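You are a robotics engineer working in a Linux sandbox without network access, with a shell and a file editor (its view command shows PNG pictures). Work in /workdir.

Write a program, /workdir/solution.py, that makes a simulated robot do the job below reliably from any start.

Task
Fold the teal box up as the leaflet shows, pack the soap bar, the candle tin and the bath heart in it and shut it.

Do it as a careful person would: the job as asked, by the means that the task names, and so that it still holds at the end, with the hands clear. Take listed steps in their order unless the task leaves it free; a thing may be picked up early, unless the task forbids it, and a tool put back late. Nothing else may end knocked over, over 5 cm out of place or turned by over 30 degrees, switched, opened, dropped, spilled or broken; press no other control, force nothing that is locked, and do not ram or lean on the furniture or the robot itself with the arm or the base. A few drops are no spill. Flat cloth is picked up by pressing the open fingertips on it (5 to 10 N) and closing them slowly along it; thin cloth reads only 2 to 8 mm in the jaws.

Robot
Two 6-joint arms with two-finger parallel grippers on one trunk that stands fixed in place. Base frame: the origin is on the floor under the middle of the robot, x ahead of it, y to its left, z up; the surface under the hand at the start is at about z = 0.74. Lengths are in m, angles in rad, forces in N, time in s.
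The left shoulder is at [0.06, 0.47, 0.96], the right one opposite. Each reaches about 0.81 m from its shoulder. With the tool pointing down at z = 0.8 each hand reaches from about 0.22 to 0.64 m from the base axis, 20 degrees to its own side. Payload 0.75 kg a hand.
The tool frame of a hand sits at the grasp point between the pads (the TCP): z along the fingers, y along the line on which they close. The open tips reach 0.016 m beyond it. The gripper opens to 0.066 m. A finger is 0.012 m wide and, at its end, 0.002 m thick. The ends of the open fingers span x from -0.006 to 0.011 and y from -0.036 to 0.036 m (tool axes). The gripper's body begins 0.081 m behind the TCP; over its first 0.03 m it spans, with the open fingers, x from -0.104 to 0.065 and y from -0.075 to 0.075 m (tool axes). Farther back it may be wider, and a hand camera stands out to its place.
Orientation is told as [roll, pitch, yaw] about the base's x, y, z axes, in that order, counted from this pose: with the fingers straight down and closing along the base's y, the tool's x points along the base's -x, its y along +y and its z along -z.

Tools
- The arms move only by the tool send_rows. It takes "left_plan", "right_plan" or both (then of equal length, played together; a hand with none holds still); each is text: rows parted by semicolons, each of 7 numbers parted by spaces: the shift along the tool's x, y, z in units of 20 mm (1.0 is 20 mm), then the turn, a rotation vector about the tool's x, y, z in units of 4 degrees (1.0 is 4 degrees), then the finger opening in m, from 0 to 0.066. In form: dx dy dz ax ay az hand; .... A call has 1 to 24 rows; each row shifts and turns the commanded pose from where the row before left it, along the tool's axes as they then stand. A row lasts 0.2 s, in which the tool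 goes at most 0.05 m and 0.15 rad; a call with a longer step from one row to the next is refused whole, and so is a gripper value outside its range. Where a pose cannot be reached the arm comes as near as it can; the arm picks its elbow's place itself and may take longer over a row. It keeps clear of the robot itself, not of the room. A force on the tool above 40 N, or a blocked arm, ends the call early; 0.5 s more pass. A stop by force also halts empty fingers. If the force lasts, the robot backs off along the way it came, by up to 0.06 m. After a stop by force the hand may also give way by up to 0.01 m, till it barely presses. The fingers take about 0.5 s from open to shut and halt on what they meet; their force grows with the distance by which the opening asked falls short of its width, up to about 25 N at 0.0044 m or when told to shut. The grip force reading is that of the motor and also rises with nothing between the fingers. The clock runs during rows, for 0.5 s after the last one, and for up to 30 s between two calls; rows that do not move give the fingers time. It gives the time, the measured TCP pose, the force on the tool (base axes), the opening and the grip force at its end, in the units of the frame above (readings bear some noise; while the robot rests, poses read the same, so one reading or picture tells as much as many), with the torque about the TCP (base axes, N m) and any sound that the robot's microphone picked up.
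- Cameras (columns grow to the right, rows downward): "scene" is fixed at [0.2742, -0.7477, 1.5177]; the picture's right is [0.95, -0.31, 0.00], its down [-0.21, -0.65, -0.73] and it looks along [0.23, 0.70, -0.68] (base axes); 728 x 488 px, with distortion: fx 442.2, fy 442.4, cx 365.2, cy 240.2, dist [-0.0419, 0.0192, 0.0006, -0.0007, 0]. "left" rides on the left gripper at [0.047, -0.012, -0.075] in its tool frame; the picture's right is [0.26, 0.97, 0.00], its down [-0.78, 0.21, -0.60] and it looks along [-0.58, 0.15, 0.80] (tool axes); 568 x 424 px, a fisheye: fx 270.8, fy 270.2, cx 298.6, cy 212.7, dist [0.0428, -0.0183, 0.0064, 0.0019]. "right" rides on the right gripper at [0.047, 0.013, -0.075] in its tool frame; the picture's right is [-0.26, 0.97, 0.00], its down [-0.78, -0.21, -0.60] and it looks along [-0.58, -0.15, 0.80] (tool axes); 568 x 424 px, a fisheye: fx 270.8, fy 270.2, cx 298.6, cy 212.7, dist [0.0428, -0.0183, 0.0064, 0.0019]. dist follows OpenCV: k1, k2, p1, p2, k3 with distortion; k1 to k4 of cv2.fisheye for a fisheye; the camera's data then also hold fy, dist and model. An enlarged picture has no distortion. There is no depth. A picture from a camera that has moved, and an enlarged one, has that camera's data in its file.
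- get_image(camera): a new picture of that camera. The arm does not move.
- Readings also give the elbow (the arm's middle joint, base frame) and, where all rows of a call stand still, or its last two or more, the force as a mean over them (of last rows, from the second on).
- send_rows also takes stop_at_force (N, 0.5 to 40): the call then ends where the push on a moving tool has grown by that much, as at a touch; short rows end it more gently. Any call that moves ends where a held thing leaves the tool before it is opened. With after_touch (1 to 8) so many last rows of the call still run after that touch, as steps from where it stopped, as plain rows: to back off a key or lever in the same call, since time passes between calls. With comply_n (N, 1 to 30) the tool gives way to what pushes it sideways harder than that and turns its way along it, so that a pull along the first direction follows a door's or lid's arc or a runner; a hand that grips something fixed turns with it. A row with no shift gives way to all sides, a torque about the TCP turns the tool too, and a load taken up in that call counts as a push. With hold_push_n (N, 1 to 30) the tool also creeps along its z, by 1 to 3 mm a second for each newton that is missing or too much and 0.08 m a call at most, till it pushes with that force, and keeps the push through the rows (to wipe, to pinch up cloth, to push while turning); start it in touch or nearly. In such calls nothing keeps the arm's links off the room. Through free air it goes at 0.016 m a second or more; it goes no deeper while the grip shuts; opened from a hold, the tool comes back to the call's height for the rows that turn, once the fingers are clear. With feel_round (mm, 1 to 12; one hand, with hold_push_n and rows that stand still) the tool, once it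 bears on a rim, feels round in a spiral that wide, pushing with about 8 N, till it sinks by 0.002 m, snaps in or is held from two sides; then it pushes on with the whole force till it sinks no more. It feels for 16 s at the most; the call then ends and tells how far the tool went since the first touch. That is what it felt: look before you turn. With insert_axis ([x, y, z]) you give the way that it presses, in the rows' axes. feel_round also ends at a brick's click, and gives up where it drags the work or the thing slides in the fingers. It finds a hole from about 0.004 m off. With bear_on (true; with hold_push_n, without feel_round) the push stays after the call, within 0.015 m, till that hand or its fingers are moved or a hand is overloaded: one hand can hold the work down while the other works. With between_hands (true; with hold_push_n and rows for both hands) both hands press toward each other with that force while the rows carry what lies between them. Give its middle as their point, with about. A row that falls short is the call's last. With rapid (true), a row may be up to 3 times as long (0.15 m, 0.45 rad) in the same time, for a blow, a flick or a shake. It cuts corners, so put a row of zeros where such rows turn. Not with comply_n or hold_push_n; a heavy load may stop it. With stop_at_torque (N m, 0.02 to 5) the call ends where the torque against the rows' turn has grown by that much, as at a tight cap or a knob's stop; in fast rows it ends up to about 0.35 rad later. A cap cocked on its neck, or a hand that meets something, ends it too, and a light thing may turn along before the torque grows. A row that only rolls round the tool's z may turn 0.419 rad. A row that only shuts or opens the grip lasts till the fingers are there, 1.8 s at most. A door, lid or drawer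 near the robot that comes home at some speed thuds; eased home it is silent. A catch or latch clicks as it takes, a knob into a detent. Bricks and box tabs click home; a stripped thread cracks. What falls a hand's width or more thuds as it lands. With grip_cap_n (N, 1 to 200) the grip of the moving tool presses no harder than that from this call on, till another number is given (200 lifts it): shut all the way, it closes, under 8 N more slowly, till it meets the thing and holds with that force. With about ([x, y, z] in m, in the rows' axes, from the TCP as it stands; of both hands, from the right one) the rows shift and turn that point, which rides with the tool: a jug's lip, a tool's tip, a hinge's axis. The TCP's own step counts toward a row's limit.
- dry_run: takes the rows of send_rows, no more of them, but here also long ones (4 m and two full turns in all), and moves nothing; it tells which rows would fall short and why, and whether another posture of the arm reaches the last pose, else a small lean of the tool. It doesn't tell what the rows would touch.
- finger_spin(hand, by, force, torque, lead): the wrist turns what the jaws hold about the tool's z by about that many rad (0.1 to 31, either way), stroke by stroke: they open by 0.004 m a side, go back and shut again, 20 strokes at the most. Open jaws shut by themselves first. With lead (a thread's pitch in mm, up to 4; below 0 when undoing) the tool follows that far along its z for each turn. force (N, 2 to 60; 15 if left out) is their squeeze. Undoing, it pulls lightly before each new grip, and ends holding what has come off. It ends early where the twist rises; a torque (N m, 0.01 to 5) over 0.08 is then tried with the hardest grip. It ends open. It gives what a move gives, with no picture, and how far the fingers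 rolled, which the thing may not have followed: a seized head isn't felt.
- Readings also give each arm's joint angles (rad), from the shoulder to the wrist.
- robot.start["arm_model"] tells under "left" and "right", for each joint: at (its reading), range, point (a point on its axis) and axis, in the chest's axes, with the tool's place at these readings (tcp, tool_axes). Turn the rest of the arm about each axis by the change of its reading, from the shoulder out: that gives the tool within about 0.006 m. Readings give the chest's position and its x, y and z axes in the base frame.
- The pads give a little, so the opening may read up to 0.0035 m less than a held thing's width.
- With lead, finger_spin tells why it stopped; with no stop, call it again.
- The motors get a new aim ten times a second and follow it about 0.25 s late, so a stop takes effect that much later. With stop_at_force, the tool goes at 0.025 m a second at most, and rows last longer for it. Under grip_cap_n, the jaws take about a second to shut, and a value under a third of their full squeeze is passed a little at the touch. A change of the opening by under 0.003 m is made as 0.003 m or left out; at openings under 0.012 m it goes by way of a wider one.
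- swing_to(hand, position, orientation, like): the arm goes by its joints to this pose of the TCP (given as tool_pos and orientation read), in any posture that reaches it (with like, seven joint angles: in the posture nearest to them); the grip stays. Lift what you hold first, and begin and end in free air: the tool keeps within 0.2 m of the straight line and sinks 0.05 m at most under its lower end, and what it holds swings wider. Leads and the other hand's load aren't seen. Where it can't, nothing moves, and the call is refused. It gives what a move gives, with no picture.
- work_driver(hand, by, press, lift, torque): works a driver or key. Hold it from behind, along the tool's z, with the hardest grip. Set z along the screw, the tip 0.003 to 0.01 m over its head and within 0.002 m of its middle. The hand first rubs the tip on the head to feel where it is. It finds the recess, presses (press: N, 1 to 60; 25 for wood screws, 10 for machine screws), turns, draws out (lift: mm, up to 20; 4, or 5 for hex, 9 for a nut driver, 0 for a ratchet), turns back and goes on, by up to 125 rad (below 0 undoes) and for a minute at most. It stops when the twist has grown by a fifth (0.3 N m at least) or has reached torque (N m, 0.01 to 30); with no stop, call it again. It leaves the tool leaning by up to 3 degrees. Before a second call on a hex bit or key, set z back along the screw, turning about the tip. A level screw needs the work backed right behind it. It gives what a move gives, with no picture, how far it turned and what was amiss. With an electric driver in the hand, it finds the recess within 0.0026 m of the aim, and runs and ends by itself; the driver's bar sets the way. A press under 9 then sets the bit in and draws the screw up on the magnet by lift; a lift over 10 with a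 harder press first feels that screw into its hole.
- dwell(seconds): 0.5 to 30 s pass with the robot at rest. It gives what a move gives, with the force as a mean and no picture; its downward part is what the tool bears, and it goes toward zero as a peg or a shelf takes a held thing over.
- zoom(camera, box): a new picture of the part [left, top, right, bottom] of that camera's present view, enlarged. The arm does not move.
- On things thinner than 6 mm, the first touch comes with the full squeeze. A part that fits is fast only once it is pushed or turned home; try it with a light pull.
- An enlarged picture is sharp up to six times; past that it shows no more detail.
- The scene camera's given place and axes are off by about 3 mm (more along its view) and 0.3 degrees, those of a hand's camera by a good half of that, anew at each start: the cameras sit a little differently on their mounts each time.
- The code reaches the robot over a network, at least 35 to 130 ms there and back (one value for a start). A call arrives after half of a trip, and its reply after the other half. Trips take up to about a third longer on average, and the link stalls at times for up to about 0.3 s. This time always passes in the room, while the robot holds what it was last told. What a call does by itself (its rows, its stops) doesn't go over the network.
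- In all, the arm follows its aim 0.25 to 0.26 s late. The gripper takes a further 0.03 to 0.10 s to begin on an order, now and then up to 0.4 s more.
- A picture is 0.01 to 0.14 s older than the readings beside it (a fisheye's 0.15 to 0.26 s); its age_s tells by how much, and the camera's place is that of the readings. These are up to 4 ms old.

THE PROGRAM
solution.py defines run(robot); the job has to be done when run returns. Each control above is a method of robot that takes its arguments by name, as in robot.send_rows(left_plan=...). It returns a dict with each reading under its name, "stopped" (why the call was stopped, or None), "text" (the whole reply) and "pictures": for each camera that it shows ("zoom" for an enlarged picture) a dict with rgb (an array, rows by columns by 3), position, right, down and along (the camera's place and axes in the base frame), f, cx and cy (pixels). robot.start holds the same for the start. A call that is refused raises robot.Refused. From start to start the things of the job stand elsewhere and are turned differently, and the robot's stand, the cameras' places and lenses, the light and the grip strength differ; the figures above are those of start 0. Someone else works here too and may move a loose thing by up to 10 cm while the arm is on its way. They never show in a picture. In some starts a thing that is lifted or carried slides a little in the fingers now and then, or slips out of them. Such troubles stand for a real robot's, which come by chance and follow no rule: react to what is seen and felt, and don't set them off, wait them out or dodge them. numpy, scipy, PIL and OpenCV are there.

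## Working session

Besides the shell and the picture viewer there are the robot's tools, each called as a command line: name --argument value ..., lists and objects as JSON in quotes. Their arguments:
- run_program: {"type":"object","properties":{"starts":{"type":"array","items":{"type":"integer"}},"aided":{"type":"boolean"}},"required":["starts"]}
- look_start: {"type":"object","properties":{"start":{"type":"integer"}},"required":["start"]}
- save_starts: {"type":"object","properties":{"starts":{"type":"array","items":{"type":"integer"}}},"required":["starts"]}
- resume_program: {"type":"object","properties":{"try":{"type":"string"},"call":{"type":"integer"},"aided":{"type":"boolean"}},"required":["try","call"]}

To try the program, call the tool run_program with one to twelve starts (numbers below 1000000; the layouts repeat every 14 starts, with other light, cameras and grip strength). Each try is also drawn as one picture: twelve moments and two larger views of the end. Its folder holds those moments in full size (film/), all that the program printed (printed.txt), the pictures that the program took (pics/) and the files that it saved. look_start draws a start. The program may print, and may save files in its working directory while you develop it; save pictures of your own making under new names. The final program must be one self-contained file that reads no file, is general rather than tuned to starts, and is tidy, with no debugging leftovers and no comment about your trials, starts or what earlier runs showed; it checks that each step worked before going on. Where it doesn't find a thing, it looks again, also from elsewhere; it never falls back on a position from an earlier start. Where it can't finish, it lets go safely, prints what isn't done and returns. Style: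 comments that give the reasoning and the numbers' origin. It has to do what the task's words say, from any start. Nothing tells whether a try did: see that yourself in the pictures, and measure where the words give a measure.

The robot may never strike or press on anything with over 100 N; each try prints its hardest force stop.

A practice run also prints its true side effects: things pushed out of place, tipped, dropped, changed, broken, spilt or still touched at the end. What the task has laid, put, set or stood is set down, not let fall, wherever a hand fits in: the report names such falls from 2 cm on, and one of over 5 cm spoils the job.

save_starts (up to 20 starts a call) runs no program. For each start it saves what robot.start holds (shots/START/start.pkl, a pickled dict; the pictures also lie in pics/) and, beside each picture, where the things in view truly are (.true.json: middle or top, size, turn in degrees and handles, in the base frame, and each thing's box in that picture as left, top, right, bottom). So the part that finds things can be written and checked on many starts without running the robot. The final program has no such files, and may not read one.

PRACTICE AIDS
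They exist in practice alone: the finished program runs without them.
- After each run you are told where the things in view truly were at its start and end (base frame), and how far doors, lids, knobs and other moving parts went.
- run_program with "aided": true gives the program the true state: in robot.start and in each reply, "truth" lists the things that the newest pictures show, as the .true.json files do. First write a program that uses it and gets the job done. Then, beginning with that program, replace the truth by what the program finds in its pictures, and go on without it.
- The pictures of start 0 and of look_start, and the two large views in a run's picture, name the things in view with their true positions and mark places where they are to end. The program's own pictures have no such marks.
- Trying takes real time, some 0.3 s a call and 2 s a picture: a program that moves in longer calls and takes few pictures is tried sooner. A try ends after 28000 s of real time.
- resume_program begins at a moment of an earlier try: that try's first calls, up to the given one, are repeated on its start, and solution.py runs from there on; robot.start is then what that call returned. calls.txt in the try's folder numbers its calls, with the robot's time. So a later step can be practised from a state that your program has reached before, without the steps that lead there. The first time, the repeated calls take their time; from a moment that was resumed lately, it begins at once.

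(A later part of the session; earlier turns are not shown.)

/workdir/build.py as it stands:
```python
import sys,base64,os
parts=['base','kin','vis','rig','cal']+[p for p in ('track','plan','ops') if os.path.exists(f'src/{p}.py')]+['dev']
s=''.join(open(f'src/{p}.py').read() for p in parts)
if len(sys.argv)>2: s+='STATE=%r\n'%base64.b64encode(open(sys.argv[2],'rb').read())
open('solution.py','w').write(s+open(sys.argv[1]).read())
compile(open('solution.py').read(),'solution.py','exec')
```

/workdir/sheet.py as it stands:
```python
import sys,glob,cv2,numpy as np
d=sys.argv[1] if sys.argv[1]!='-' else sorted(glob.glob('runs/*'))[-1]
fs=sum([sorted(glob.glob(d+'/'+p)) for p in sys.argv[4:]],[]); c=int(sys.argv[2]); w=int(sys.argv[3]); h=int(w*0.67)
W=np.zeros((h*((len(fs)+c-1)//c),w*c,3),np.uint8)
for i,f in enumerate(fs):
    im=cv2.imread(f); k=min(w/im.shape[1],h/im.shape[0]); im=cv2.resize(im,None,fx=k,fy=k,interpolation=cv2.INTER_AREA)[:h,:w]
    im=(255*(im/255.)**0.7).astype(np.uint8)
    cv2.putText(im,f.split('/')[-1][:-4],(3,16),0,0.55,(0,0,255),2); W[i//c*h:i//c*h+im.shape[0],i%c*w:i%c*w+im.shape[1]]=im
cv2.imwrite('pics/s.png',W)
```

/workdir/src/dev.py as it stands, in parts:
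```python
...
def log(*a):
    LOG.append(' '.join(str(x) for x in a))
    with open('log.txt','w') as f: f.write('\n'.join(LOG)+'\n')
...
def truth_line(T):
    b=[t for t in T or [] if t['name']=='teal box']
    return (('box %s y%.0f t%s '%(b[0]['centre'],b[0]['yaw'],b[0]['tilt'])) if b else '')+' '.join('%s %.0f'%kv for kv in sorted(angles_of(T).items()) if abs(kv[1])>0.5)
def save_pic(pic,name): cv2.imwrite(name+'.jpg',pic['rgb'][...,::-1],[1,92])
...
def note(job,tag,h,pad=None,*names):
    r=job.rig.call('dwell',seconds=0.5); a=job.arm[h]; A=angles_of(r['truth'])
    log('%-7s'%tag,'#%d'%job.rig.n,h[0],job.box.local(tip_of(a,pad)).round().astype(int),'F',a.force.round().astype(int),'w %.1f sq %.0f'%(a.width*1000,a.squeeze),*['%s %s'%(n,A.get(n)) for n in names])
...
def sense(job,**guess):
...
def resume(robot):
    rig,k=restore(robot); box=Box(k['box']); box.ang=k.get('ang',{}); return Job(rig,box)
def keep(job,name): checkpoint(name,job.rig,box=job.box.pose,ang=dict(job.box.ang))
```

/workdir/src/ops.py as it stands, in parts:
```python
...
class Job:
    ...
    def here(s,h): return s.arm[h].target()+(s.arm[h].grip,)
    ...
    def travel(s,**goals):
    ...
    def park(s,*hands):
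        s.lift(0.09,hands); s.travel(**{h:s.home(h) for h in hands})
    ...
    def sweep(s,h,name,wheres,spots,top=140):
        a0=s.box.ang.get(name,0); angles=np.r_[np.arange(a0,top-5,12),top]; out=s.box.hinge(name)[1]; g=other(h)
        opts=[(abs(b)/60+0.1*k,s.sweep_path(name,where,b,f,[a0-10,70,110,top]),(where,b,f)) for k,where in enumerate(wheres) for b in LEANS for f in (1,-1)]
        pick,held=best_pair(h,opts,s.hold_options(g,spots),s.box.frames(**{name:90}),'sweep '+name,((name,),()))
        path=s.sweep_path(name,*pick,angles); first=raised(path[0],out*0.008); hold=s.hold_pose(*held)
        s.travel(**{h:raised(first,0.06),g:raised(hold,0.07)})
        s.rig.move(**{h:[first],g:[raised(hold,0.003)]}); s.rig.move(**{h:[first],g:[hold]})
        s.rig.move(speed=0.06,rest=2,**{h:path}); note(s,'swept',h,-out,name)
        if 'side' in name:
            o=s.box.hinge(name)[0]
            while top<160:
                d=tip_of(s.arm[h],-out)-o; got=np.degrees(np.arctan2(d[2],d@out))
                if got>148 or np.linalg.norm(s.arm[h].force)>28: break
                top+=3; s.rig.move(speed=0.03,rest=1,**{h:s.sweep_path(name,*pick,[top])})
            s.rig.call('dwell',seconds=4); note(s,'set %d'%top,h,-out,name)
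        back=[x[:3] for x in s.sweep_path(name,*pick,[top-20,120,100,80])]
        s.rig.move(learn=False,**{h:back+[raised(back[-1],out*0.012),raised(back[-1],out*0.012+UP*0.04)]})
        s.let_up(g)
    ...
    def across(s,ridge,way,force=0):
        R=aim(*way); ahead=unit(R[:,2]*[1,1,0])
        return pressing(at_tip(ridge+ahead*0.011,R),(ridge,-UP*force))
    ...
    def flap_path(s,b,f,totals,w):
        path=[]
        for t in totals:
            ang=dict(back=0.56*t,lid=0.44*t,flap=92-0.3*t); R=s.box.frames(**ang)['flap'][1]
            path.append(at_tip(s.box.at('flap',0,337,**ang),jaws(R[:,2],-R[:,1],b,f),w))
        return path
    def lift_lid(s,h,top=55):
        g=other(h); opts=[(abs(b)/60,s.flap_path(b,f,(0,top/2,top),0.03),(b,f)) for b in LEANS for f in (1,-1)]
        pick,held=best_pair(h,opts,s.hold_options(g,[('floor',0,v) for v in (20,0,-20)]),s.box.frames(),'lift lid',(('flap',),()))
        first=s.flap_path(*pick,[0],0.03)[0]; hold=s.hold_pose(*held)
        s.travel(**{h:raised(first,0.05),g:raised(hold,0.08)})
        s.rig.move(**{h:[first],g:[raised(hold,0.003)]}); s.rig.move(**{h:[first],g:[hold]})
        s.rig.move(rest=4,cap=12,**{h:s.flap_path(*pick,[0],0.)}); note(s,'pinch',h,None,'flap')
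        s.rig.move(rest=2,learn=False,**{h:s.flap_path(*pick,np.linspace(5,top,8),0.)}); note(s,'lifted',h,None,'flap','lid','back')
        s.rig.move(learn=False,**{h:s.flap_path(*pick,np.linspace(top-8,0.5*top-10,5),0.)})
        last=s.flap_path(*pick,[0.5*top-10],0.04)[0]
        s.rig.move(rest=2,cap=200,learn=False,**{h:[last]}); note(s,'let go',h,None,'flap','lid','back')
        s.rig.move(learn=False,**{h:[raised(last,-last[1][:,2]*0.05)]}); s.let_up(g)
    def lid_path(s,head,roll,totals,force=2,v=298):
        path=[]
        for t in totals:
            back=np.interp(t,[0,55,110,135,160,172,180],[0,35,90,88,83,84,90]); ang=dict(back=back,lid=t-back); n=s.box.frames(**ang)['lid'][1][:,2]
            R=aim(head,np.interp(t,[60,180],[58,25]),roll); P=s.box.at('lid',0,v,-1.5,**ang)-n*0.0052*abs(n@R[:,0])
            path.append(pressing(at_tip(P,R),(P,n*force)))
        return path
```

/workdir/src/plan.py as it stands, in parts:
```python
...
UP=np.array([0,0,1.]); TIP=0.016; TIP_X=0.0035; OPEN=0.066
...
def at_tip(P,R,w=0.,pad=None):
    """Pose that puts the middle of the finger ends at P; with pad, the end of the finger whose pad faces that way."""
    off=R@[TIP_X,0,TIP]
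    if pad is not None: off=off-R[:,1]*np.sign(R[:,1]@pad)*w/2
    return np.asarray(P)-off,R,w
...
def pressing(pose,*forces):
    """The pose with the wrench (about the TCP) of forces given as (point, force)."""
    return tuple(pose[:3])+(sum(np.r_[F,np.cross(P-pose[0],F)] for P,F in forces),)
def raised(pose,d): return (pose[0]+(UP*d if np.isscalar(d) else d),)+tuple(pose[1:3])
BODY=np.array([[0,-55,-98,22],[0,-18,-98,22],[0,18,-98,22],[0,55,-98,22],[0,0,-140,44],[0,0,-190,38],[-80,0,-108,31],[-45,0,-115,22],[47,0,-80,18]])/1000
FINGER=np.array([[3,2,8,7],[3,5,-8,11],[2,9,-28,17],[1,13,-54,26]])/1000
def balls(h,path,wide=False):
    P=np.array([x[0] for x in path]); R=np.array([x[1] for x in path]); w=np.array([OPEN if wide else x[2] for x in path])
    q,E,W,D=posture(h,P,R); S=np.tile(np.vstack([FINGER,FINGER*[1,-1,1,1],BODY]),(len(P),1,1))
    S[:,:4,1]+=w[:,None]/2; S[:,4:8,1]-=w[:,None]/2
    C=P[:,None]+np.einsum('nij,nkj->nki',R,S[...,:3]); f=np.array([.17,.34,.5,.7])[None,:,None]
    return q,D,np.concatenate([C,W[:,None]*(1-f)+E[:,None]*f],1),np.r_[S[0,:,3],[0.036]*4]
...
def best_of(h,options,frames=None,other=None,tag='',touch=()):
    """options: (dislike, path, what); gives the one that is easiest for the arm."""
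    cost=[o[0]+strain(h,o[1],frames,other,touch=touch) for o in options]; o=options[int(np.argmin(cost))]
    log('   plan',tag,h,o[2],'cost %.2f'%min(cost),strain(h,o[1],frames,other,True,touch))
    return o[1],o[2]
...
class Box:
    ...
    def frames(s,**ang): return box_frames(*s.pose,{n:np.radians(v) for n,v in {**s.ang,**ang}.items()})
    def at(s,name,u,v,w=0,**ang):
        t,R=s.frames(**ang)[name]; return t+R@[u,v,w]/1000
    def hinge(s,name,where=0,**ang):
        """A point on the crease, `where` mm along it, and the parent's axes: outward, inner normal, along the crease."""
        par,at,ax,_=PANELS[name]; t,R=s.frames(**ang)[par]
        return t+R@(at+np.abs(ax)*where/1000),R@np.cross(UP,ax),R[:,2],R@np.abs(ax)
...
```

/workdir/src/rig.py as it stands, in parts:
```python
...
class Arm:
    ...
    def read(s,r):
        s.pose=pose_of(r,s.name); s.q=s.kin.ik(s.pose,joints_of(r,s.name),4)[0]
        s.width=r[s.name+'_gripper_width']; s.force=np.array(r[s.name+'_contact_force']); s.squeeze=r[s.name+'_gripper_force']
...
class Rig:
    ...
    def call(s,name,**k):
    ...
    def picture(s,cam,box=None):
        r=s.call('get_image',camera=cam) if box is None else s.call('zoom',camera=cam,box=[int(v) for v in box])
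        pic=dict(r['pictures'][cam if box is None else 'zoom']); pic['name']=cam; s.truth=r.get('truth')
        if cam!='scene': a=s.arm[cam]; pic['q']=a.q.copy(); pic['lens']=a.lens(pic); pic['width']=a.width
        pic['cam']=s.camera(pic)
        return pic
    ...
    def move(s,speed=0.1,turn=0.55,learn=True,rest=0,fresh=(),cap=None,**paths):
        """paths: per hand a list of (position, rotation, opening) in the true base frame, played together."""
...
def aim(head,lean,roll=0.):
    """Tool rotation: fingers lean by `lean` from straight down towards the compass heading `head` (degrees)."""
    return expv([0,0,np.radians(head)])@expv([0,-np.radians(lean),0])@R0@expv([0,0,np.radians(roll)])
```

View /workdir/pics/s.png

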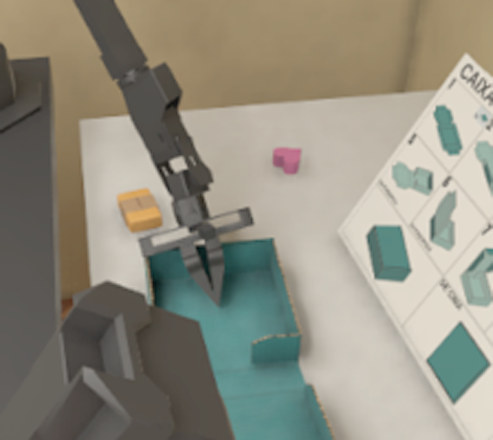

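```bash
cd /workdir && sed -i 's/\[-80,0,-108,31\],\[-45,0,-115,22\]/[-85,16,-103,30],[-85,-16,-103,30],[-45,0,-112,26]/' src/plan.py && cat > exp/g2.py <<'E'
def run(robot):
    s=resume(robot); B=s.box; sense(s); h,g='right','left'; N=('back','lid','flap','wingL','wingR')
    fwd=B.hinge('front')[1]; head=np.degrees(np.arctan2(fwd[1],fwd[0])); t0=B.ang['back']+B.ang['lid']
    opts=[(abs(dh)/100,s.lid_path(head+dh,roll,[t0,60,120,180]),(head+dh,roll)) for dh in (-30,-15,0,15) for roll in (0,90,-90)]
    ridge=B.at('floor',0,-88,54)
    tops=[(abs(dh)/100+(58-lean)/50,[s.across(ridge,(head+180+dh,lean,roll))],(head+180+dh,lean,roll)) for dh in (-30,-15,0,15,30) for lean in (50,58) for roll in (0,45,-45,90,-90)]
    _,pick=best_of(h,opts,None,None,'lid')
    _,way=best_of(g,tops,B.frames(back=90,lid=62),s.balls(h,s.lid_path(*pick,[130,152])),'clamp',('front','top','inner')); hold=s.across(ridge,way,20)
    first=s.lid_path(*pick,[t0-5])[0][:3]; away=raised(first,-fwd*0.05)
    s.travel(**{h:raised(away,0.06),g:raised(hold,0.06)})
    s.rig.move(**{h:[away],g:[raised(hold,0.006)]}); s.rig.move(**{h:[first],g:[hold]}); note(s,'under',h,None,*N); note(s,'clamp',g)
    for a,b in ((t0,60),(60,110),(110,132),(132,150)):
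        s.rig.move(**{h:s.lid_path(*pick,np.linspace(a,b,5)[1:])}); note(s,'lid %d'%b,h,None,*N); sense(s) if 0 else log(truth_line(s.rig.call('get_image',camera='scene')['truth'])[:60])
    s.rig.move(learn=False,**{g:[raised(hold,0.012),raised(hold,UP*0.04+fwd*0.08)]}); note(s,'alone',h,None,*N)
    keep(s,'i')
    for a,b in ((150,160),(160,166),(166,172),(172,180)):
        s.rig.move(speed=0.05,**{h:s.lid_path(*pick,np.linspace(a,b,4)[1:])}); note(s,'lid %d'%b,h,None,*N); save_pic(s.rig.picture(g),'p%d'%b)
    s.rig.move(rest=2,**{h:s.lid_path(*pick,[180],12)}); note(s,'press',h,None,*N); s.rig.call('dwell',seconds=4);  note(s,'press',h,None,*N)
    for b in (175,165,150):
        s.rig.move(learn=False,**{h:s.lid_path(*pick,[b],0)}); note(s,'lid %d'%b,h,None,*N)
    sense(s)
E
python3 build.py exp/g2.py runs/038_start4/cp_h.pkl && python3 fake.py v | head -3
```

```text
fake ok: 40 s, least wrist bend {'left': 45, 'right': 40}
   plan lid right (np.float64(88.42446617374121), 90) cost 0.00 {}
   plan clamp left (np.float64(268.4244661737412), 58, 0) cost 0.00 {}
```

resume_program --try "038_start4" --call 351 --aided true

```text
start 4: the program ran to its end; ended at 677 s after 44 calls; force stops 0; side effects: flat box lid is still touched; picture: runs/041_start4/film.png
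truly, at the start (base frame, m): teal box middle [0.368, -0.004, 0.741], turned 178.0 degrees; soap bar middle [0.3, 0.245, 0.752], turned 112.0 degrees; teal box inside top [0.368, -0.006, 0.743], turned 178.0 degrees; candle tin middle [0.528, -0.404, 0.753], turned 135.0 degrees; bath heart middle [0.546, 0.358, 0.751], turned 119.0 degrees; teal box back wall middle [0.364, -0.121, 0.741], turned to -0.0 degrees (shut 90.0, open 0.0); teal box right back ear middle [0.252, -0.117, 0.741], turned to 0.0 degrees (shut 90.0, open 0.0); teal box right side middle [0.256, 0.0, 0.741], turned to 0.0 degrees (shut 90.0, open 0.0); teal box left back ear middle [0.476, -0.124, 0.741], turned to 0.0 degrees (shut 90.0, open 0.0); teal box lid middle [0.361, -0.233, 0.741], turned to 0.0 degrees (shut 90.0, open 0.0); teal box left side middle [0.48, -0.008, 0.741], turned to 0.0 degrees (shut 90.0, open 0.0); teal box right lid wing middle [0.259, -0.233, 0.741], turned to 0.0 degrees (shut 90.0, open 0.0); teal box inner wall middle [0.374, 0.171, 0.741], turned to 0.0 degrees (shut 90.0, open 0.0); teal box wall top middle [0.373, 0.142, 0.741], turned to -0.0 degrees (shut 90.0, open 0.0); teal box right front ear middle [0.26, 0.117, 0.741], turned to -0.0 degrees (shut 90.0, open 0.0); teal box front wall middle [0.372, 0.113, 0.741], turned to -0.0 degrees (shut 90.0, open 0.0)
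truly, at the end (base frame, m): teal box middle [0.378, 0.036, 0.741], turned 179.0 degrees; soap bar middle [0.295, 0.259, 0.752], turned 101.0 degrees; candle tin middle [0.528, -0.404, 0.753], turned 135.0 degrees; bath heart middle [0.546, 0.358, 0.751], turned 119.0 degrees; teal box lid middle [0.378, 0.013, 0.837], turned to 65.2 degrees (shut 90.0, open 0.0); teal box lid flap middle [0.379, 0.108, 0.884], turned to 25.0 degrees (shut 90.0, open 0.0); teal box wall top middle [0.379, 0.125, 0.792], turned to 93.8 degrees (shut 90.0, open 0.0); teal box front wall middle [0.379, 0.128, 0.767], turned to 89.5 degrees (shut 90.0, open 0.0); teal box right lid wing middle [0.297, 0.027, 0.822], turned to 93.9 degrees (shut 90.0, open 0.0); teal box inner wall middle [0.379, 0.121, 0.767], turned to 85.4 degrees (shut 90.0, open 0.0); teal box left side middle [0.464, 0.036, 0.767], turned to 90.3 degrees (shut 90.0, open 0.0); teal box right side middle [0.292, 0.037, 0.767], turned to 91.5 degrees (shut 90.0, open 0.0); teal box back wall middle [0.377, -0.058, 0.767], turned to 83.6 degrees (shut 90.0, open 0.0); leaflet middle [0.695, -0.024, 0.873], turned -83.0 degrees
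truly, parts that move: teal box back wall turns from 90 (shut) to 0 (open) degrees: -0 at the start, -0 to 90.6 on the way, 83.6 at the end; teal box right back ear turns from 90 (shut) to 0 (open) degrees: 0 at the start, 0 to 94.5 on the way, 91.5 at the end; teal box right side turns from 90 (shut) to 0 (open) degrees: 0 at the start, 0 to 91.5 on the way, 91.5 at the end; teal box left back ear turns from 90 (shut) to 0 (open) degrees: 0 at the start, 0 to 93.2 on the way, 90 at the end; teal box lid turns from 90 (shut) to 0 (open) degrees: 0 at the start, 0 to 89.5 on the way, 65.2 at the end; teal box left side turns from 90 (shut) to 0 (open) degrees: 0 at the start, 0 to 90.3 on the way, 90.3 at the end; teal box right lid wing turns from 90 (shut) to 0 (open) degrees: 0 at the start, 0 to 94 on the way, 93.9 at the end; teal box inner wall turns from 90 (shut) to 0 (open) degrees: 0 at the start, 0 to 98.8 on the way, 85.4 at the end
```

```bash
cd /workdir && ./L 200; python3 sheet.py - 2 560 'p1*.jpg'
```

```text
sense [371.7  25.6] 178.5
   plan lid right (np.float64(88.4536239374921), 90) cost 0.00 {}
   plan clamp left (np.float64(268.4536239374921), 58, 0) cost 0.00 {}
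under   #357 r [ -1 293  31] F [-2  0  2] w 0.0 sq 26 back None lid 5.1 flap 87.5 wingL 94.0 wingR 94.0
clamp   #358 l [  1 -76  56] F [-4  3 25] w 0.0 sq 26
lid 60  #360 r [  1 211 167] F [-1 -1 -2] w 0.0 sq 26 back None lid 20.0 flap 87.5 wingL 94.0 wingR 94.0
box [0.374, 0.026, 0.742] y178 t0 bearR 94 fearR 90 flap 88 
lid 110 #363 r [ -4  43 199] F [-2 -3  0] w 0.0 sq 26 back 90.3 lid 18.5 flap 87.5 wingL 94.0 wingR 94.0
box [0.374, 0.026, 0.742] y178 t0 back 90 fearR 90 flap 88 f
lid 132 #366 r [ -5  -6 169] F [-3 -2  0] w 0.0 sq 26 back 90.6 lid 39.8 flap 87.5 wingL 94.0 wingR 94.0
box [0.374, 0.026, 0.741] y178 t0 back 91 fearR 90 flap 88 f
lid 150 #369 r [ -5 -34 130] F [-3 -4  1] w 0.0 sq 26 back 90.6 lid 58.1 flap 87.5 wingL 94.0 wingR 94.0
box [0.374, 0.026, 0.741] y178 t0 back 91 fearR 90 flap 88 f
alone   #372 r [ -4 -34 129] F [-2 -4  0] w 0.0 sq 25 back 90.6 lid 58.0 flap 87.5 wingL 94.0 wingR 94.0
checkpoint i call 372
lid 160 #374 r [ -4 -43 105] F [-3 -4  2] w 0.0 sq 26 back 90.6 lid 68.2 flap 87.5 wingL 94.0 wingR 94.0
lid 166 #377 r [ -4 -48  90] F [-3 -4  0] w 0.0 sq 26 back 90.6 lid 74.9 flap 87.5 wingL 94.0 wingR 94.0
lid 172 #380 r [-10 -56  89] F [-3 -5  8] w 0.0 sq 25 back 90.6 lid 75.2 flap 87.2 wingL 94.0 wingR 94.0
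lid 180 #383 r [-16 -70  88] F [ -6 -10  21] w 0.0 sq 25 back 90.6 lid 75.2 flap 86.3 wingL 94.0 wingR 93.9
press   #386 r [-16 -70  88] F [-2 -4 25] w 0.0 sq 25 back 90.5 lid 75.4 flap 84.7 wingL 94.0 wingR 93.9
press   #388 r [-11 -61  56] F [ 2  2 11] w 0.0 sq 26 back 89.7 lid 89.5 flap -3.8 wingL 94.0 wingR 93.9
lid 175 #390 r [ -7 -54  64] F [ 3  5 -1] w 0.0 sq 26 back 87.6 lid 88.3 flap 24.8 wingL 94.0 wingR 93.9
lid 165 #392 r [ -6 -48  90] F [ 4  4 -1] w 0.0 sq 26 back 86.2 lid 78.6 flap 24.9 wingL 94.0 wingR 93.9
lid 150 #394 r [ -8 -34 126] F [ 3  4 -1] w 0.0 sq 26 back 83.6 lid 65.2 flap 25.0 wingL 94.0 wingR 93.9
sense [375.5  35.5] 179.5 lid 65 top 94 back 84 inner 85 bearR 92 flap 25 bearL 90
```

View /workdir/pics/s.png

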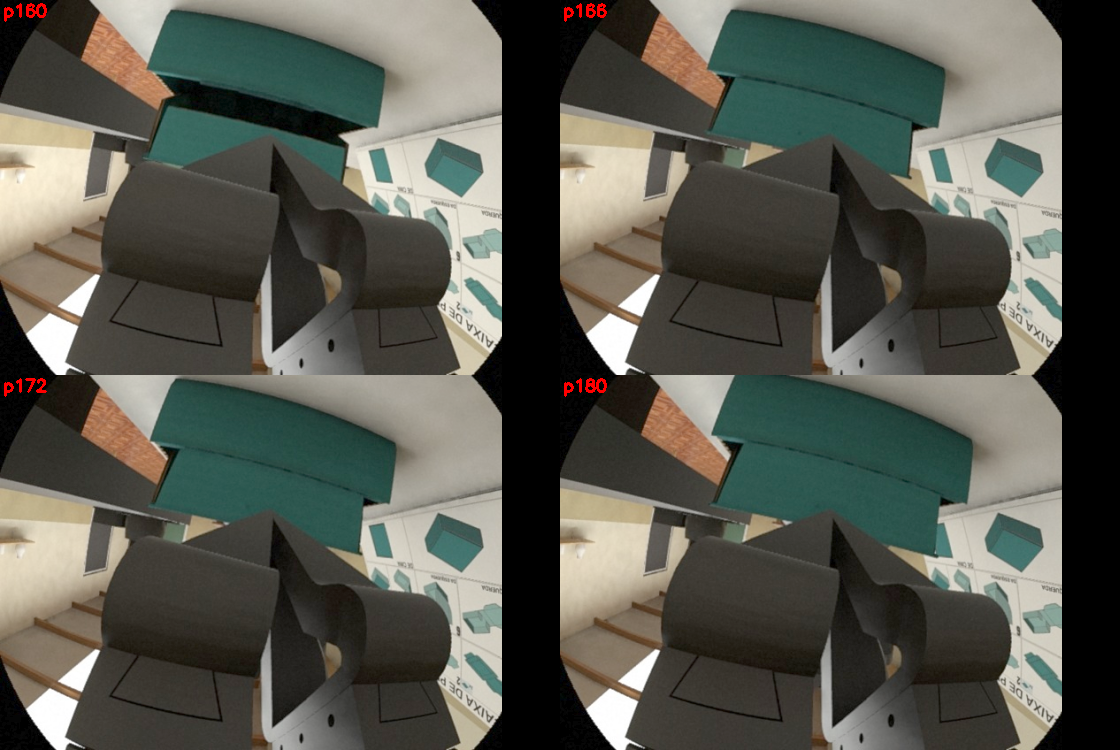

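```bash
cd /workdir && python3 - <<'E'
s=open('src/ops.py').read()
s=s.replace("""            s.rig.call('dwell',seconds=4); note(s,'set %d'%top,h,-out,name)
""","""        if 'wing' not in name: s.rig.call('dwell',seconds=4); note(s,'set %d'%top,h,-out,name)
""")
s=s.replace("ang=dict(back=0.56*t,lid=0.44*t,flap=92-0.3*t)","ang=dict(back=0.65*t,lid=0.35*t,flap=s.box.ang['flap']-0.1*t)").replace("def lift_lid(s,h,top=55)","def lift_lid(s,h,top=50)")
s=s.replace("[0,35,90,88,83,84,90]","[0,36,90,90,90,90,90]")
open('src/ops.py','w').write(s)
s=open('exp/g2.py').read()
s=s.replace("    fwd=B.hinge","""    s.sweep('right','flap',[0],[('back',0,120),('floor',0,70)],top=172); sense(s,flap=103); s.park(h,g)
    s.lift_lid('right'); sense(s,back=10,lid=5); s.park('left','right'); keep(s,'h')
    fwd=B.hinge""").replace("; sense(s) if 0 else log(truth_line(s.rig.call('get_image',camera='scene')['truth'])[:60])","").replace("((t0,60),(60,110),(110,132),(132,150))","((t0,110),(110,150))").replace("np.linspace(a,b,5)","np.linspace(a,b,9)").replace("((150,160),(160,166),(166,172),(172,180))","((150,166),(166,172),(172,180))")
open('exp/g3.py','w').write(s)
E
python3 build.py exp/g3.py runs/038_start4/cp_g.pkl && python3 fake.py v | grep -E 'plan|fake'
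```

```text
fake ok: 92 s, least wrist bend {'left': 46, 'right': 39}
   plan sweep flap right (0, 0, 1) {} | (('floor', 0, 70), (-99, 20, 0)) {} room 0.9 cost 0.25
   plan lift lid right (-10, -1) {'wrist': 0.8} | (('floor', 0, 20), (-96, 10, -90)) {} room 1.0 cost 0.36
   plan lid right (np.float64(88.01166576275608), 90) cost 0.00 {}
   plan clamp left (np.float64(268.0116657627561), 58, 0) cost 0.00 {}
```

resume_program --try "038_start4" --call 336 --aided true

```text
start 4: the program ran to its end; ended at 709 s after 62 calls; force stops 0; side effects: flat box lid is still touched; picture: runs/042_start4/film.png
truly, at the start (base frame, m): teal box middle [0.368, -0.004, 0.741], turned 178.0 degrees; soap bar middle [0.3, 0.245, 0.752], turned 112.0 degrees; teal box inside top [0.368, -0.006, 0.743], turned 178.0 degrees; candle tin middle [0.528, -0.404, 0.753], turned 135.0 degrees; bath heart middle [0.546, 0.358, 0.751], turned 119.0 degrees; teal box back wall middle [0.364, -0.121, 0.741], turned to -0.0 degrees (shut 90.0, open 0.0); teal box right back ear middle [0.252, -0.117, 0.741], turned to 0.0 degrees (shut 90.0, open 0.0); teal box right side middle [0.256, 0.0, 0.741], turned to 0.0 degrees (shut 90.0, open 0.0); teal box left back ear middle [0.476, -0.124, 0.741], turned to 0.0 degrees (shut 90.0, open 0.0); teal box lid middle [0.361, -0.233, 0.741], turned to 0.0 degrees (shut 90.0, open 0.0); teal box left side middle [0.48, -0.008, 0.741], turned to 0.0 degrees (shut 90.0, open 0.0); teal box right lid wing middle [0.259, -0.233, 0.741], turned to 0.0 degrees (shut 90.0, open 0.0); teal box inner wall middle [0.374, 0.171, 0.741], turned to 0.0 degrees (shut 90.0, open 0.0); teal box wall top middle [0.373, 0.142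, 0.741], turned to -0.0 degrees (shut 90.0, open 0.0); teal box right front ear middle [0.26, 0.117, 0.741], turned to -0.0 degrees (shut 90.0, open 0.0); teal box front wall middle [0.372, 0.113, 0.741], turned to -0.0 degrees (shut 90.0, open 0.0)
truly, at the end (base frame, m): teal box middle [0.37, 0.035, 0.741], turned 179.0 degrees; soap bar middle [0.295, 0.259, 0.752], turned 101.0 degrees; candle tin middle [0.528, -0.404, 0.753], turned 135.0 degrees; bath heart middle [0.546, 0.358, 0.751], turned 119.0 degrees; teal box lid flap middle [0.372, 0.095, 0.855], turned to 102.6 degrees (shut 90.0, open 0.0); teal box lid middle [0.37, 0.014, 0.834], turned to 67.2 degrees (shut 90.0, open 0.0); teal box wall top middle [0.372, 0.123, 0.792], turned to 94.6 degrees (shut 90.0, open 0.0); teal box front wall middle [0.372, 0.126, 0.767], turned to 89.5 degrees (shut 90.0, open 0.0); teal box right lid wing middle [0.289, 0.028, 0.818], turned to 93.8 degrees (shut 90.0, open 0.0); teal box left side middle [0.457, 0.033, 0.767], turned to 90.3 degrees (shut 90.0, open 0.0); teal box right side middle [0.284, 0.037, 0.767], turned to 91.5 degrees (shut 90.0, open 0.0); teal box back wall middle [0.368, -0.06, 0.767], turned to 84.1 degrees (shut 90.0, open 0.0); leaflet middle [0.695, -0.024, 0.873], turned -83.0 degrees
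truly, parts that move: teal box back wall turns from 90 (shut) to 0 (open) degrees: -0 at the start, -0.1 to 90.6 on the way, 84.1 at the end; teal box right back ear turns from 90 (shut) to 0 (open) degrees: 0 at the start, 0 to 94.6 on the way, 94.5 at the end; teal box right side turns from 90 (shut) to 0 (open) degrees: 0 at the start, 0 to 91.5 on the way, 91.5 at the end; teal box left back ear turns from 90 (shut) to 0 (open) degrees: 0 at the start, 0 to 93 on the way, 89.8 at the end; teal box lid turns from 90 (shut) to 0 (open) degrees: 0 at the start, -0.2 to 92 on the way, 67.2 at the end; teal box left side turns from 90 (shut) to 0 (open) degrees: 0 at the start, 0 to 90.3 on the way, 90.3 at the end; teal box right lid wing turns from 90 (shut) to 0 (open) degrees: 0 at the start, 0 to 172 on the way, 93.8 at the end; teal box inner wall turns from 90 (shut) to 0 (open) degrees: 0 at the start, 0 to 98.8 on the way, 84.6 at the end
```

```bash
cd /workdir && ./L 200
```

```text
sense [373.4  22.8] 178.0
   plan sweep flap right (0, 0, 1) {} | (('floor', 0, 70), (-99, 20, 0)) {} room 0.9 cost 0.25
swept   #343 r [  0 280   7] F [-2 -2  5] w 64.5 sq 0 flap 172.0
set 172 #345 r [  0 280   7] F [-3 -2  6] w 64.8 sq 0 flap 172.0
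sense [369.8  30.9] 177.9 flap 103
   plan lift lid right (-15, -1) {} | (('floor', 0, 0), (-25, 0, 0)) {} room 0.8 cost 0.39
pinch   #356 r [  0 311  23] F [0 2 0] w 2.4 sq 14 flap 102.0
lifted  #358 r [  0 229 171] F [-3 -5  1] w 2.4 sq 13 flap 100.3 lid 15.5 back None
let go  #361 r [ -2 299  73] F [ 1  2 -2] w 40.2 sq 0 flap 103.1 lid 1.4 back None
sense [369.8  30.4] 178.2 back 10
checkpoint h call 366
   plan lid right (np.float64(88.23328074668065), 90) cost 0.00 {}
   plan clamp left (np.float64(268.23328074668063), 58, 0) cost 0.00 {}
under   #371 r [  0 299  20] F [-3 -5  1] w 0.0 sq 26 back None lid 1.3 flap 103.1 wingL 94.0 wingR 94.0
clamp   #372 l [ -1 -77  56] F [-3  2 23] w 0.0 sq 26
lid 110 #374 r [  3  38 199] F [-2 -4  0] w 0.0 sq 26 back 90.6 lid 19.7 flap 103.1 wingL 94.0 wingR 94.0
lid 150 #376 r [  2 -43 129] F [-3 -4  0] w 0.0 sq 25 back 90.6 lid 60.1 flap 103.0 wingL 94.0 wingR 94.0
alone   #378 r [  3 -44 129] F [-3 -5  1] w 0.0 sq 26 back 90.6 lid 59.4 flap 103.0 wingL 94.0 wingR 94.0
checkpoint i call 378
lid 166 #380 r [  2 -59  88] F [-3 -5  0] w 0.0 sq 25 back 90.6 lid 76.1 flap 102.8 wingL 94.0 wingR 94.0
lid 172 #383 r [  1 -62  72] F [-2 -4  1] w 0.0 sq 26 back 90.6 lid 82.4 flap 102.7 wingL 94.0 wingR 94.0
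lid 180 #386 r [  0 -63  51] F [-3 -4  1] w 0.0 sq 26 back 90.6 lid 91.0 flap 102.6 wingL 94.0 wingR 94.0
press   #389 r [  1 -62  48] F [-1 -2  9] w 0.0 sq 26 back 90.5 lid 92.0 flap 102.6 wingL 94.0 wingR 93.9
press   #391 r [  1 -62  48] F [-2 -2  9] w 0.0 sq 26 back 90.5 lid 92.0 flap 102.6 wingL 93.8 wingR 93.8
lid 175 #393 r [  0 -61  61] F [ 2  3 -1] w 0.0 sq 25 back 89.4 lid 88.4 flap 102.6 wingL 93.8 wingR 93.8
lid 165 #395 r [  0 -58  88] F [ 4  5 -1] w 0.0 sq 26 back 86.5 lid 80.7 flap 102.6 wingL 93.8 wingR 93.8
lid 150 #397 r [ -1 -40 127] F [ 4  4 -1] w 0.0 sq 26 back 84.1 lid 67.2 flap 102.6 wingL 93.8 wingR 93.8
sense [367.5  33.8] 178.8 lid 67 top 95 back 84 inner 85
```

```bash
cd /workdir && cat >> src/ops.py <<'E'
    def tuck_path(s,way,steps):
        R=aim(*way); path=[]
        for lid,flap in steps:
            ang=dict(back=90,lid=lid,flap=flap); P=s.box.at('flap',0,315.6+np.interp(lid,[76,82],[28,14]),-1.5,**ang); n=s.box.frames(**ang)['flap'][1][:,2]
            path.append(pressing(at_tip(P-n*0.0052*abs(n@R[:,0]),R),(P,n*2)))
        return path
E
cat > exp/g4.py <<'E'
def run(robot):
    s=resume(robot); B=s.box; sense(s); h,g='right','left'; N=('back','lid','flap','wingL','wingR')
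    fwd=B.hinge('front')[1]; head=np.degrees(np.arctan2(fwd[1],fwd[0])); pick=(head,90); way=(head+180,58,0)
    first=s.tuck_path(way,[(70,60)])[0][:3]
    s.rig.move(**{g:[raised(first,fwd*0.03),first]})
    s.rig.move(speed=0.05,**{h:s.lid_path(*pick,[153,156,160])}); note(s,'lid',h,None,*N)
    s.rig.move(speed=0.03,rest=1,**{g:s.tuck_path(way,[(70,85),(70,106)])}); note(s,'tuck',g,None,*N); save_pic(s.rig.picture(g),'p1')
    for a in (75,81):
        s.rig.move(speed=0.03,rest=1,**{h:s.lid_path(*pick,[90+a]),g:s.tuck_path(way,[(a,105)])}); note(s,'tuck',g,None,*N); save_pic(s.rig.picture(g),'p%d'%a)
    s.rig.move(learn=False,**{g:[raised(s.here(g),UP*0.02+fwd*0.05)]}); note(s,'alone',h,None,*N)
    s.rig.move(speed=0.05,**{h:s.lid_path(*pick,[175,180])}); note(s,'lid',h,None,*N)
    s.rig.move(rest=2,**{h:s.lid_path(*pick,[180],12)}); note(s,'press',h,None,*N); s.rig.call('dwell',seconds=4);  note(s,'press',h,None,*N)
    for b in (175,165,150):
        s.rig.move(learn=False,**{h:s.lid_path(*pick,[b],0)}); note(s,'lid %d'%b,h,None,*N)
    sense(s)
E
python3 build.py exp/g4.py runs/041_start4/cp_i.pkl && python3 fake.py v | grep -E 'tuck|fake'
```

```text
fake ok: 23 s, least wrist bend {'left': 47, 'right': 45}
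tuck    #377 l [  2 -73  84] F [0 0 0] w 0.0 sq 5 back None lid None flap None wingL None wingR None
tuck    #380 l [  5 -82  66] F [0 0 0] w 0.0 sq 5 back None lid None flap None wingL None wingR None
tuck    #383 l [  5 -84  60] F [0 0 0] w 0.0 sq 5 back None lid None flap None wingL None wingR None
```

resume_program --try "041_start4" --call 372 --aided true

```text
start 4: the program ran to its end; ended at 685 s after 28 calls; force stops 0; side effects: flat box lid is still touched; picture: runs/043_start4/film.png
truly, at the start (base frame, m): teal box middle [0.368, -0.004, 0.741], turned 178.0 degrees; soap bar middle [0.3, 0.245, 0.752], turned 112.0 degrees; teal box inside top [0.368, -0.006, 0.743], turned 178.0 degrees; candle tin middle [0.528, -0.404, 0.753], turned 135.0 degrees; bath heart middle [0.546, 0.358, 0.751], turned 119.0 degrees; teal box back wall middle [0.364, -0.121, 0.741], turned to -0.0 degrees (shut 90.0, open 0.0); teal box right back ear middle [0.252, -0.117, 0.741], turned to 0.0 degrees (shut 90.0, open 0.0); teal box right side middle [0.256, 0.0, 0.741], turned to 0.0 degrees (shut 90.0, open 0.0); teal box left back ear middle [0.476, -0.124, 0.741], turned to 0.0 degrees (shut 90.0, open 0.0); teal box lid middle [0.361, -0.233, 0.741], turned to 0.0 degrees (shut 90.0, open 0.0); teal box left side middle [0.48, -0.008, 0.741], turned to 0.0 degrees (shut 90.0, open 0.0); teal box right lid wing middle [0.259, -0.233, 0.741], turned to 0.0 degrees (shut 90.0, open 0.0); teal box inner wall middle [0.374, 0.171, 0.741], turned to 0.0 degrees (shut 90.0, open 0.0); teal box wall top middle [0.373, 0.142, 0.741], turned to -0.0 degrees (shut 90.0, open 0.0); teal box right front ear middle [0.26, 0.117, 0.741],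 turned to -0.0 degrees (shut 90.0, open 0.0); teal box front wall middle [0.372, 0.113, 0.741], turned to -0.0 degrees (shut 90.0, open 0.0)
truly, at the end (base frame, m): teal box middle [0.375, 0.027, 0.741], turned 178.0 degrees; soap bar middle [0.295, 0.259, 0.752], turned 101.0 degrees; candle tin middle [0.528, -0.404, 0.753], turned 135.0 degrees; bath heart middle [0.546, 0.358, 0.751], turned 119.0 degrees; teal box lid flap middle [0.376, 0.091, 0.856], turned to 92.4 degrees (shut 90.0, open 0.0); teal box lid middle [0.374, 0.006, 0.834], turned to 67.4 degrees (shut 90.0, open 0.0); teal box wall top middle [0.377, 0.115, 0.792], turned to 94.3 degrees (shut 90.0, open 0.0); teal box front wall middle [0.377, 0.119, 0.767], turned to 89.5 degrees (shut 90.0, open 0.0); teal box left lid wing middle [0.455, 0.017, 0.818], turned to 94.0 degrees (shut 90.0, open 0.0); teal box right lid wing middle [0.294, 0.021, 0.818], turned to 93.9 degrees (shut 90.0, open 0.0); teal box left side middle [0.461, 0.025, 0.767], turned to 90.3 degrees (shut 90.0, open 0.0); teal box right side middle [0.289, 0.029, 0.767], turned to 91.5 degrees (shut 90.0, open 0.0); teal box back wall middle [0.372, -0.067, 0.767], turned to 84.1 degrees (shut 90.0, open 0.0); leaflet middle [0.695, -0.024, 0.873], turned -83.0 degrees
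truly, parts that move: teal box back wall turns from 90 (shut) to 0 (open) degrees: -0 at the start, -0 to 90.6 on the way, 84.1 at the end; teal box right back ear turns from 90 (shut) to 0 (open) degrees: 0 at the start, 0 to 94.5 on the way, 91 at the end; teal box right side turns from 90 (shut) to 0 (open) degrees: 0 at the start, 0 to 91.5 on the way, 91.5 at the end; teal box left back ear turns from 90 (shut) to 0 (open) degrees: 0 at the start, 0 to 92.9 on the way, 89.7 at the end; teal box lid turns from 90 (shut) to 0 (open) degrees: 0 at the start, 0 to 91.7 on the way, 67.4 at the end; teal box left side turns from 90 (shut) to 0 (open) degrees: 0 at the start, 0 to 90.3 on the way, 90.3 at the end; teal box right lid wing turns from 90 (shut) to 0 (open) degrees: 0 at the start, 0 to 94 on the way, 93.9 at the end; teal box inner wall turns from 90 (shut) to 0 (open) degrees: 0 at the start, 0 to 98.8 on the way, 84.9 at the end
```

```bash
cd /workdir && ./L 200
```

```text
sense [370.5  27.5] 178.6 lid 58 top 94 back 91 inner 85
lid     #376 r [ -7 -49 106] F [-4 -5  1] w 0.0 sq 26 back 90.6 lid 68.4 flap 87.5 wingL 94.0 wingR 94.0
tuck    #378 l [ -1 -76  85] F [-2  3  2] w 0.0 sq 26 back 90.5 lid 69.3 flap 110.6 wingL 94.0 wingR 94.0
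tuck    #381 l [  0 -78  71] F [1 1 1] w 0.0 sq 26 back 90.6 lid 74.7 flap 109.7 wingL 94.0 wingR 94.0
tuck    #384 l [  0 -81  64] F [0 0 1] w 0.0 sq 26 back 90.6 lid 81.0 flap 104.6 wingL 94.0 wingR 94.0
alone   #387 r [ -8 -56  76] F [-4 -4  1] w 0.0 sq 26 back 90.6 lid 81.1 flap 95.9 wingL 94.0 wingR 94.0
lid     #389 r [ -8 -59  51] F [-3 -6  1] w 0.0 sq 26 back 90.6 lid 90.6 flap 93.8 wingL 94.0 wingR 94.0
press   #391 r [ -8 -58  48] F [ 1  2 12] w 0.0 sq 26 back 90.6 lid 91.7 flap 94.0 wingL 94.0 wingR 94.0
press   #393 r [ -8 -58  48] F [ 1  2 12] w 0.0 sq 25 back 90.6 lid 91.7 flap 94.3 wingL 94.0 wingR 94.0
lid 175 #395 r [ -8 -57  62] F [ 4  5 -2] w 0.0 sq 26 back 88.6 lid 88.6 flap 92.4 wingL 94.0 wingR 94.0
lid 165 #397 r [-10 -55  90] F [2 6 0] w 0.0 sq 26 back 86.4 lid 80.3 flap 92.4 wingL 94.0 wingR 93.9
lid 150 #399 r [ -8 -37 127] F [ 1  4 -1] w 0.0 sq 26 back 84.1 lid 67.4 flap 92.4 wingL 94.0 wingR 93.9
sense [372.   26.1] 178.5 lid 67 back 84 bearR 91 flap 92 bearL 90
```

```bash
cd /workdir && python3 - <<'E'
s=open('exp/g4.py').read()
s=s.replace("""    first=s.tuck_path(way,[(70,60)])[0][:3]
    s.rig.move(**{g:[raised(first,fwd*0.03),first]})
    s.rig.move(speed=0.05,**{h:s.lid_path(*pick,[153,156,160])}); note(s,'lid',h,None,*N)
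    s.rig.move(speed=0.03,rest=1,**{g:s.tuck_path(way,[(70,85),(70,106)])})""","""    s.rig.move(speed=0.05,**{h:s.lid_path(*pick,[153,156,160,170,180])}); s.rig.move(rest=2,**{h:s.lid_path(*pick,[180],12)}); s.rig.call('dwell',seconds=4); note(s,'crash',h,None,*N)
    s.rig.move(learn=False,**{h:s.lid_path(*pick,[175,165,155])}); sense(s)
    first=s.tuck_path(way,[(70,-10)])[0][:3]
    s.rig.move(**{g:[raised(first,fwd*0.07+UP*0.02),first],h:s.lid_path(*pick,[160])}); note(s,'lid',h,None,*N); keep(s,'j')
    s.rig.move(speed=0.03,rest=1,**{g:s.tuck_path(way,[(70,a) for a in (10,30,50,70,85,102)])})""").replace("(a,105)","(a,102)")
s=s.replace("    sense(s)\n","    s.rig.move(learn=False,**{h:s.lid_path(*pick,[135,120,105,90,75],0)}); note(s,'free',h,None,*N); sense(s)\n")
open('exp/g5.py','w').write(s)
E
python3 build.py exp/g5.py runs/041_start4/cp_i.pkl && python3 fake.py v | grep -E 'tuck|fake'
```

```text
fake ok: 38 s, least wrist bend {'left': 47, 'right': 40}
tuck    #381 l [  2 -74  84] F [0 0 0] w 0.0 sq 5 back None lid None flap None wingL None wingR None
tuck    #384 l [  5 -83  66] F [0 0 0] w 0.0 sq 5 back None lid None flap None wingL None wingR None
tuck    #387 l [  5 -85  60] F [0 0 0] w 0.0 sq 5 back None lid None flap None wingL None wingR None
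```

resume_program --try "041_start4" --call 372 --aided true

```text
start 4: the program ran to its end; ended at 702 s after 35 calls; force stops 0; side effects: none; picture: runs/044_start4/film.png
truly, at the start (base frame, m): teal box middle [0.368, -0.004, 0.741], turned 178.0 degrees; soap bar middle [0.3, 0.245, 0.752], turned 112.0 degrees; teal box inside top [0.368, -0.006, 0.743], turned 178.0 degrees; candle tin middle [0.528, -0.404, 0.753], turned 135.0 degrees; bath heart middle [0.546, 0.358, 0.751], turned 119.0 degrees; teal box back wall middle [0.364, -0.121, 0.741], turned to -0.0 degrees (shut 90.0, open 0.0); teal box right back ear middle [0.252, -0.117, 0.741], turned to 0.0 degrees (shut 90.0, open 0.0); teal box right side middle [0.256, 0.0, 0.741], turned to 0.0 degrees (shut 90.0, open 0.0); teal box left back ear middle [0.476, -0.124, 0.741], turned to 0.0 degrees (shut 90.0, open 0.0); teal box lid middle [0.361, -0.233, 0.741], turned to 0.0 degrees (shut 90.0, open 0.0); teal box left side middle [0.48, -0.008, 0.741], turned to 0.0 degrees (shut 90.0, open 0.0); teal box right lid wing middle [0.259, -0.233, 0.741], turned to 0.0 degrees (shut 90.0, open 0.0); teal box inner wall middle [0.374, 0.171, 0.741], turned to 0.0 degrees (shut 90.0, open 0.0); teal box wall top middle [0.373, 0.142, 0.741], turned to -0.0 degrees (shut 90.0, open 0.0); teal box right front ear middle [0.26, 0.117, 0.741], turned to -0.0 degrees (shut 90.0, open 0.0); teal box front wall middle [0.372, 0.113, 0.741], turned to -0.0 degrees (shut 90.0, open 0.0)
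truly, at the end (base frame, m): teal box middle [0.378, 0.014, 0.742], turned 179.0 degrees; soap bar middle [0.295, 0.259, 0.752], turned 101.0 degrees; candle tin middle [0.528, -0.404, 0.753], turned 135.0 degrees; bath heart middle [0.546, 0.358, 0.751], turned 119.0 degrees; teal box wall top middle [0.379, 0.102, 0.792], turned to 93.8 degrees (shut 90.0, open 0.0); teal box front wall middle [0.379, 0.106, 0.767], turned to 89.5 degrees (shut 90.0, open 0.0); teal box lid flap middle [0.378, 0.072, 0.907], turned to -9.0 degrees (shut 90.0, open 0.0); teal box lid middle [0.377, -0.014, 0.842], turned to 62.1 degrees (shut 90.0, open 0.0); teal box back wall middle [0.376, -0.081, 0.767], turned to 82.6 degrees (shut 90.0, open 0.0); teal box right lid wing middle [0.297, 0.002, 0.828], turned to 93.4 degrees (shut 90.0, open 0.0); teal box right side middle [0.292, 0.015, 0.767], turned to 91.4 degrees (shut 90.0, open 0.0); leaflet middle [0.695, -0.024, 0.873], turned -83.0 degrees
truly, parts that move: teal box back wall turns from 90 (shut) to 0 (open) degrees: -0 at the start, -0 to 90.6 on the way, 82.6 at the end; teal box right back ear turns from 90 (shut) to 0 (open) degrees: 0 at the start, 0 to 94.5 on the way, 90.4 at the end; teal box right side turns from 90 (shut) to 0 (open) degrees: 0 at the start, 0 to 91.5 on the way, 91.4 at the end; teal box left back ear turns from 90 (shut) to 0 (open) degrees: 0 at the start, 0 to 93.1 on the way, 89.6 at the end; teal box lid turns from 90 (shut) to 0 (open) degrees: 0 at the start, 0 to 94.7 on the way, 62.1 at the end; teal box left side turns from 90 (shut) to 0 (open) degrees: 0 at the start, 0 to 90.3 on the way, 90.3 at the end; teal box right lid wing turns from 90 (shut) to 0 (open) degrees: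 0 at the start, 0 to 94 on the way, 93.4 at the end; teal box inner wall turns from 90 (shut) to 0 (open) degrees: 0 at the start, 0 to 0 on the way, 0 at the end
```

```bash
cd /workdir && ./L 200
```

```text
sense [370.6  27.6] 178.6 lid 58 top 94 back 91
crash   #377 r [-10 -61  56] F [ 2  1 12] w 0.0 sq 26 back 89.9 lid 89.4 flap -4.4 wingL 94.0 wingR 93.9
sense [375.1  35. ] 179.7 lid 72 back 85 bearR 91 flap 26 bearL 90
lid     #381 r [ -6 -49 106] F [-4 -6  0] w 0.0 sq 26 back 85.5 lid 74.2 flap 26.0 wingL 94.0 wingR 93.9
checkpoint j call 381
tuck    #383 l [  1 -76  86] F [-3  2  2] w 0.0 sq 26 back 86.2 lid 79.2 flap 45.9 wingL 93.9 wingR 93.6
tuck    #386 l [  2 -78  72] F [1 0 2] w 0.0 sq 26 back 86.6 lid 82.5 flap 45.9 wingL 93.9 wingR 93.6
tuck    #389 l [  3 -80  66] F [1 0 1] w 0.0 sq 25 back 87.8 lid 85.3 flap 45.3 wingL None wingR 93.6
alone   #392 r [ -7 -57  75] F [-3 -5  2] w 0.0 sq 26 back 87.8 lid 85.3 flap 45.3 wingL None wingR 93.6
lid     #394 r [ -7 -60  58] F [-4 -5  5] w 0.0 sq 25 back 90.5 lid 88.4 flap 4.6 wingL None wingR 93.6
press   #396 r [ -7 -59  50] F [-1 -2 10] w 0.0 sq 26 back 87.7 lid 93.8 flap -54.1 wingL None wingR 93.6
press   #398 r [ -7 -58  47] F [1 1 8] w 0.0 sq 26 back 87.6 lid 94.7 flap -63.7 wingL None wingR 93.4
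lid 175 #400 r [ -9 -58  61] F [4 6 0] w 0.0 sq 26 back 87.4 lid 90.4 flap -9.1 wingL None wingR 93.4
lid 165 #402 r [ -8 -53  88] F [ 4  5 -2] w 0.0 sq 26 back 86.6 lid 82.2 flap -9.0 wingL None wingR 93.4
lid 150 #404 r [ -8 -35 124] F [4 4 0] w 0.0 sq 26 back 84.8 lid 70.5 flap -9.0 wingL None wingR 93.4
free    #406 r [ -2 165 192] F [ 3  2 -1] w 0.0 sq 26 back 82.6 lid 62.1 flap -9.0 wingL None wingR 93.4
sense [375.  13.] 179.1 lid 62 back 83 flap -9
```

```bash
cd /workdir && python3 - <<'E'
s=open('src/ops.py').read()
s=s.replace("flap=s.box.ang['flap']-0.1*t)","flap=s.box.ang['flap']-BEND*t)")
open('src/ops.py','w').write(s)
s=open('exp/g3.py').read()
a=s.index("    s.sweep('right','flap'"); b=s.index("    s.lift_lid"); s=s[:a]+s[b:]
s=s[:s.index("    for a,b in ((150,166)")]
t=open('exp/g4.py').read()
t=t[t.index("    first=s.tuck_path"):].replace("(70,60)","(70,45)").replace("[(70,85),(70,106)]","[(70,60),(70,75),(70,90),(70,103)]").replace("(a,105)","(a,103)")
open('exp/g6.py','w').write("BEND=0.95\n"+s+"    sense(s)\n"+t)
E
python3 build.py exp/g6.py runs/038_start4/cp_g.pkl && python3 fake.py v | grep -E 'plan|fake'
```

```text
fake ok: 67 s, least wrist bend {'left': 46, 'right': 40}
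   plan lift lid right (0, 1) {} | (('floor', 0, 20), (-86, 0, 0)) {} room 3.2 cost 0.00
   plan lid right (np.float64(88.01166576275608), 90) cost 0.00 {}
   plan clamp left (np.float64(268.0116657627561), 58, 0) cost 0.00 {}
```

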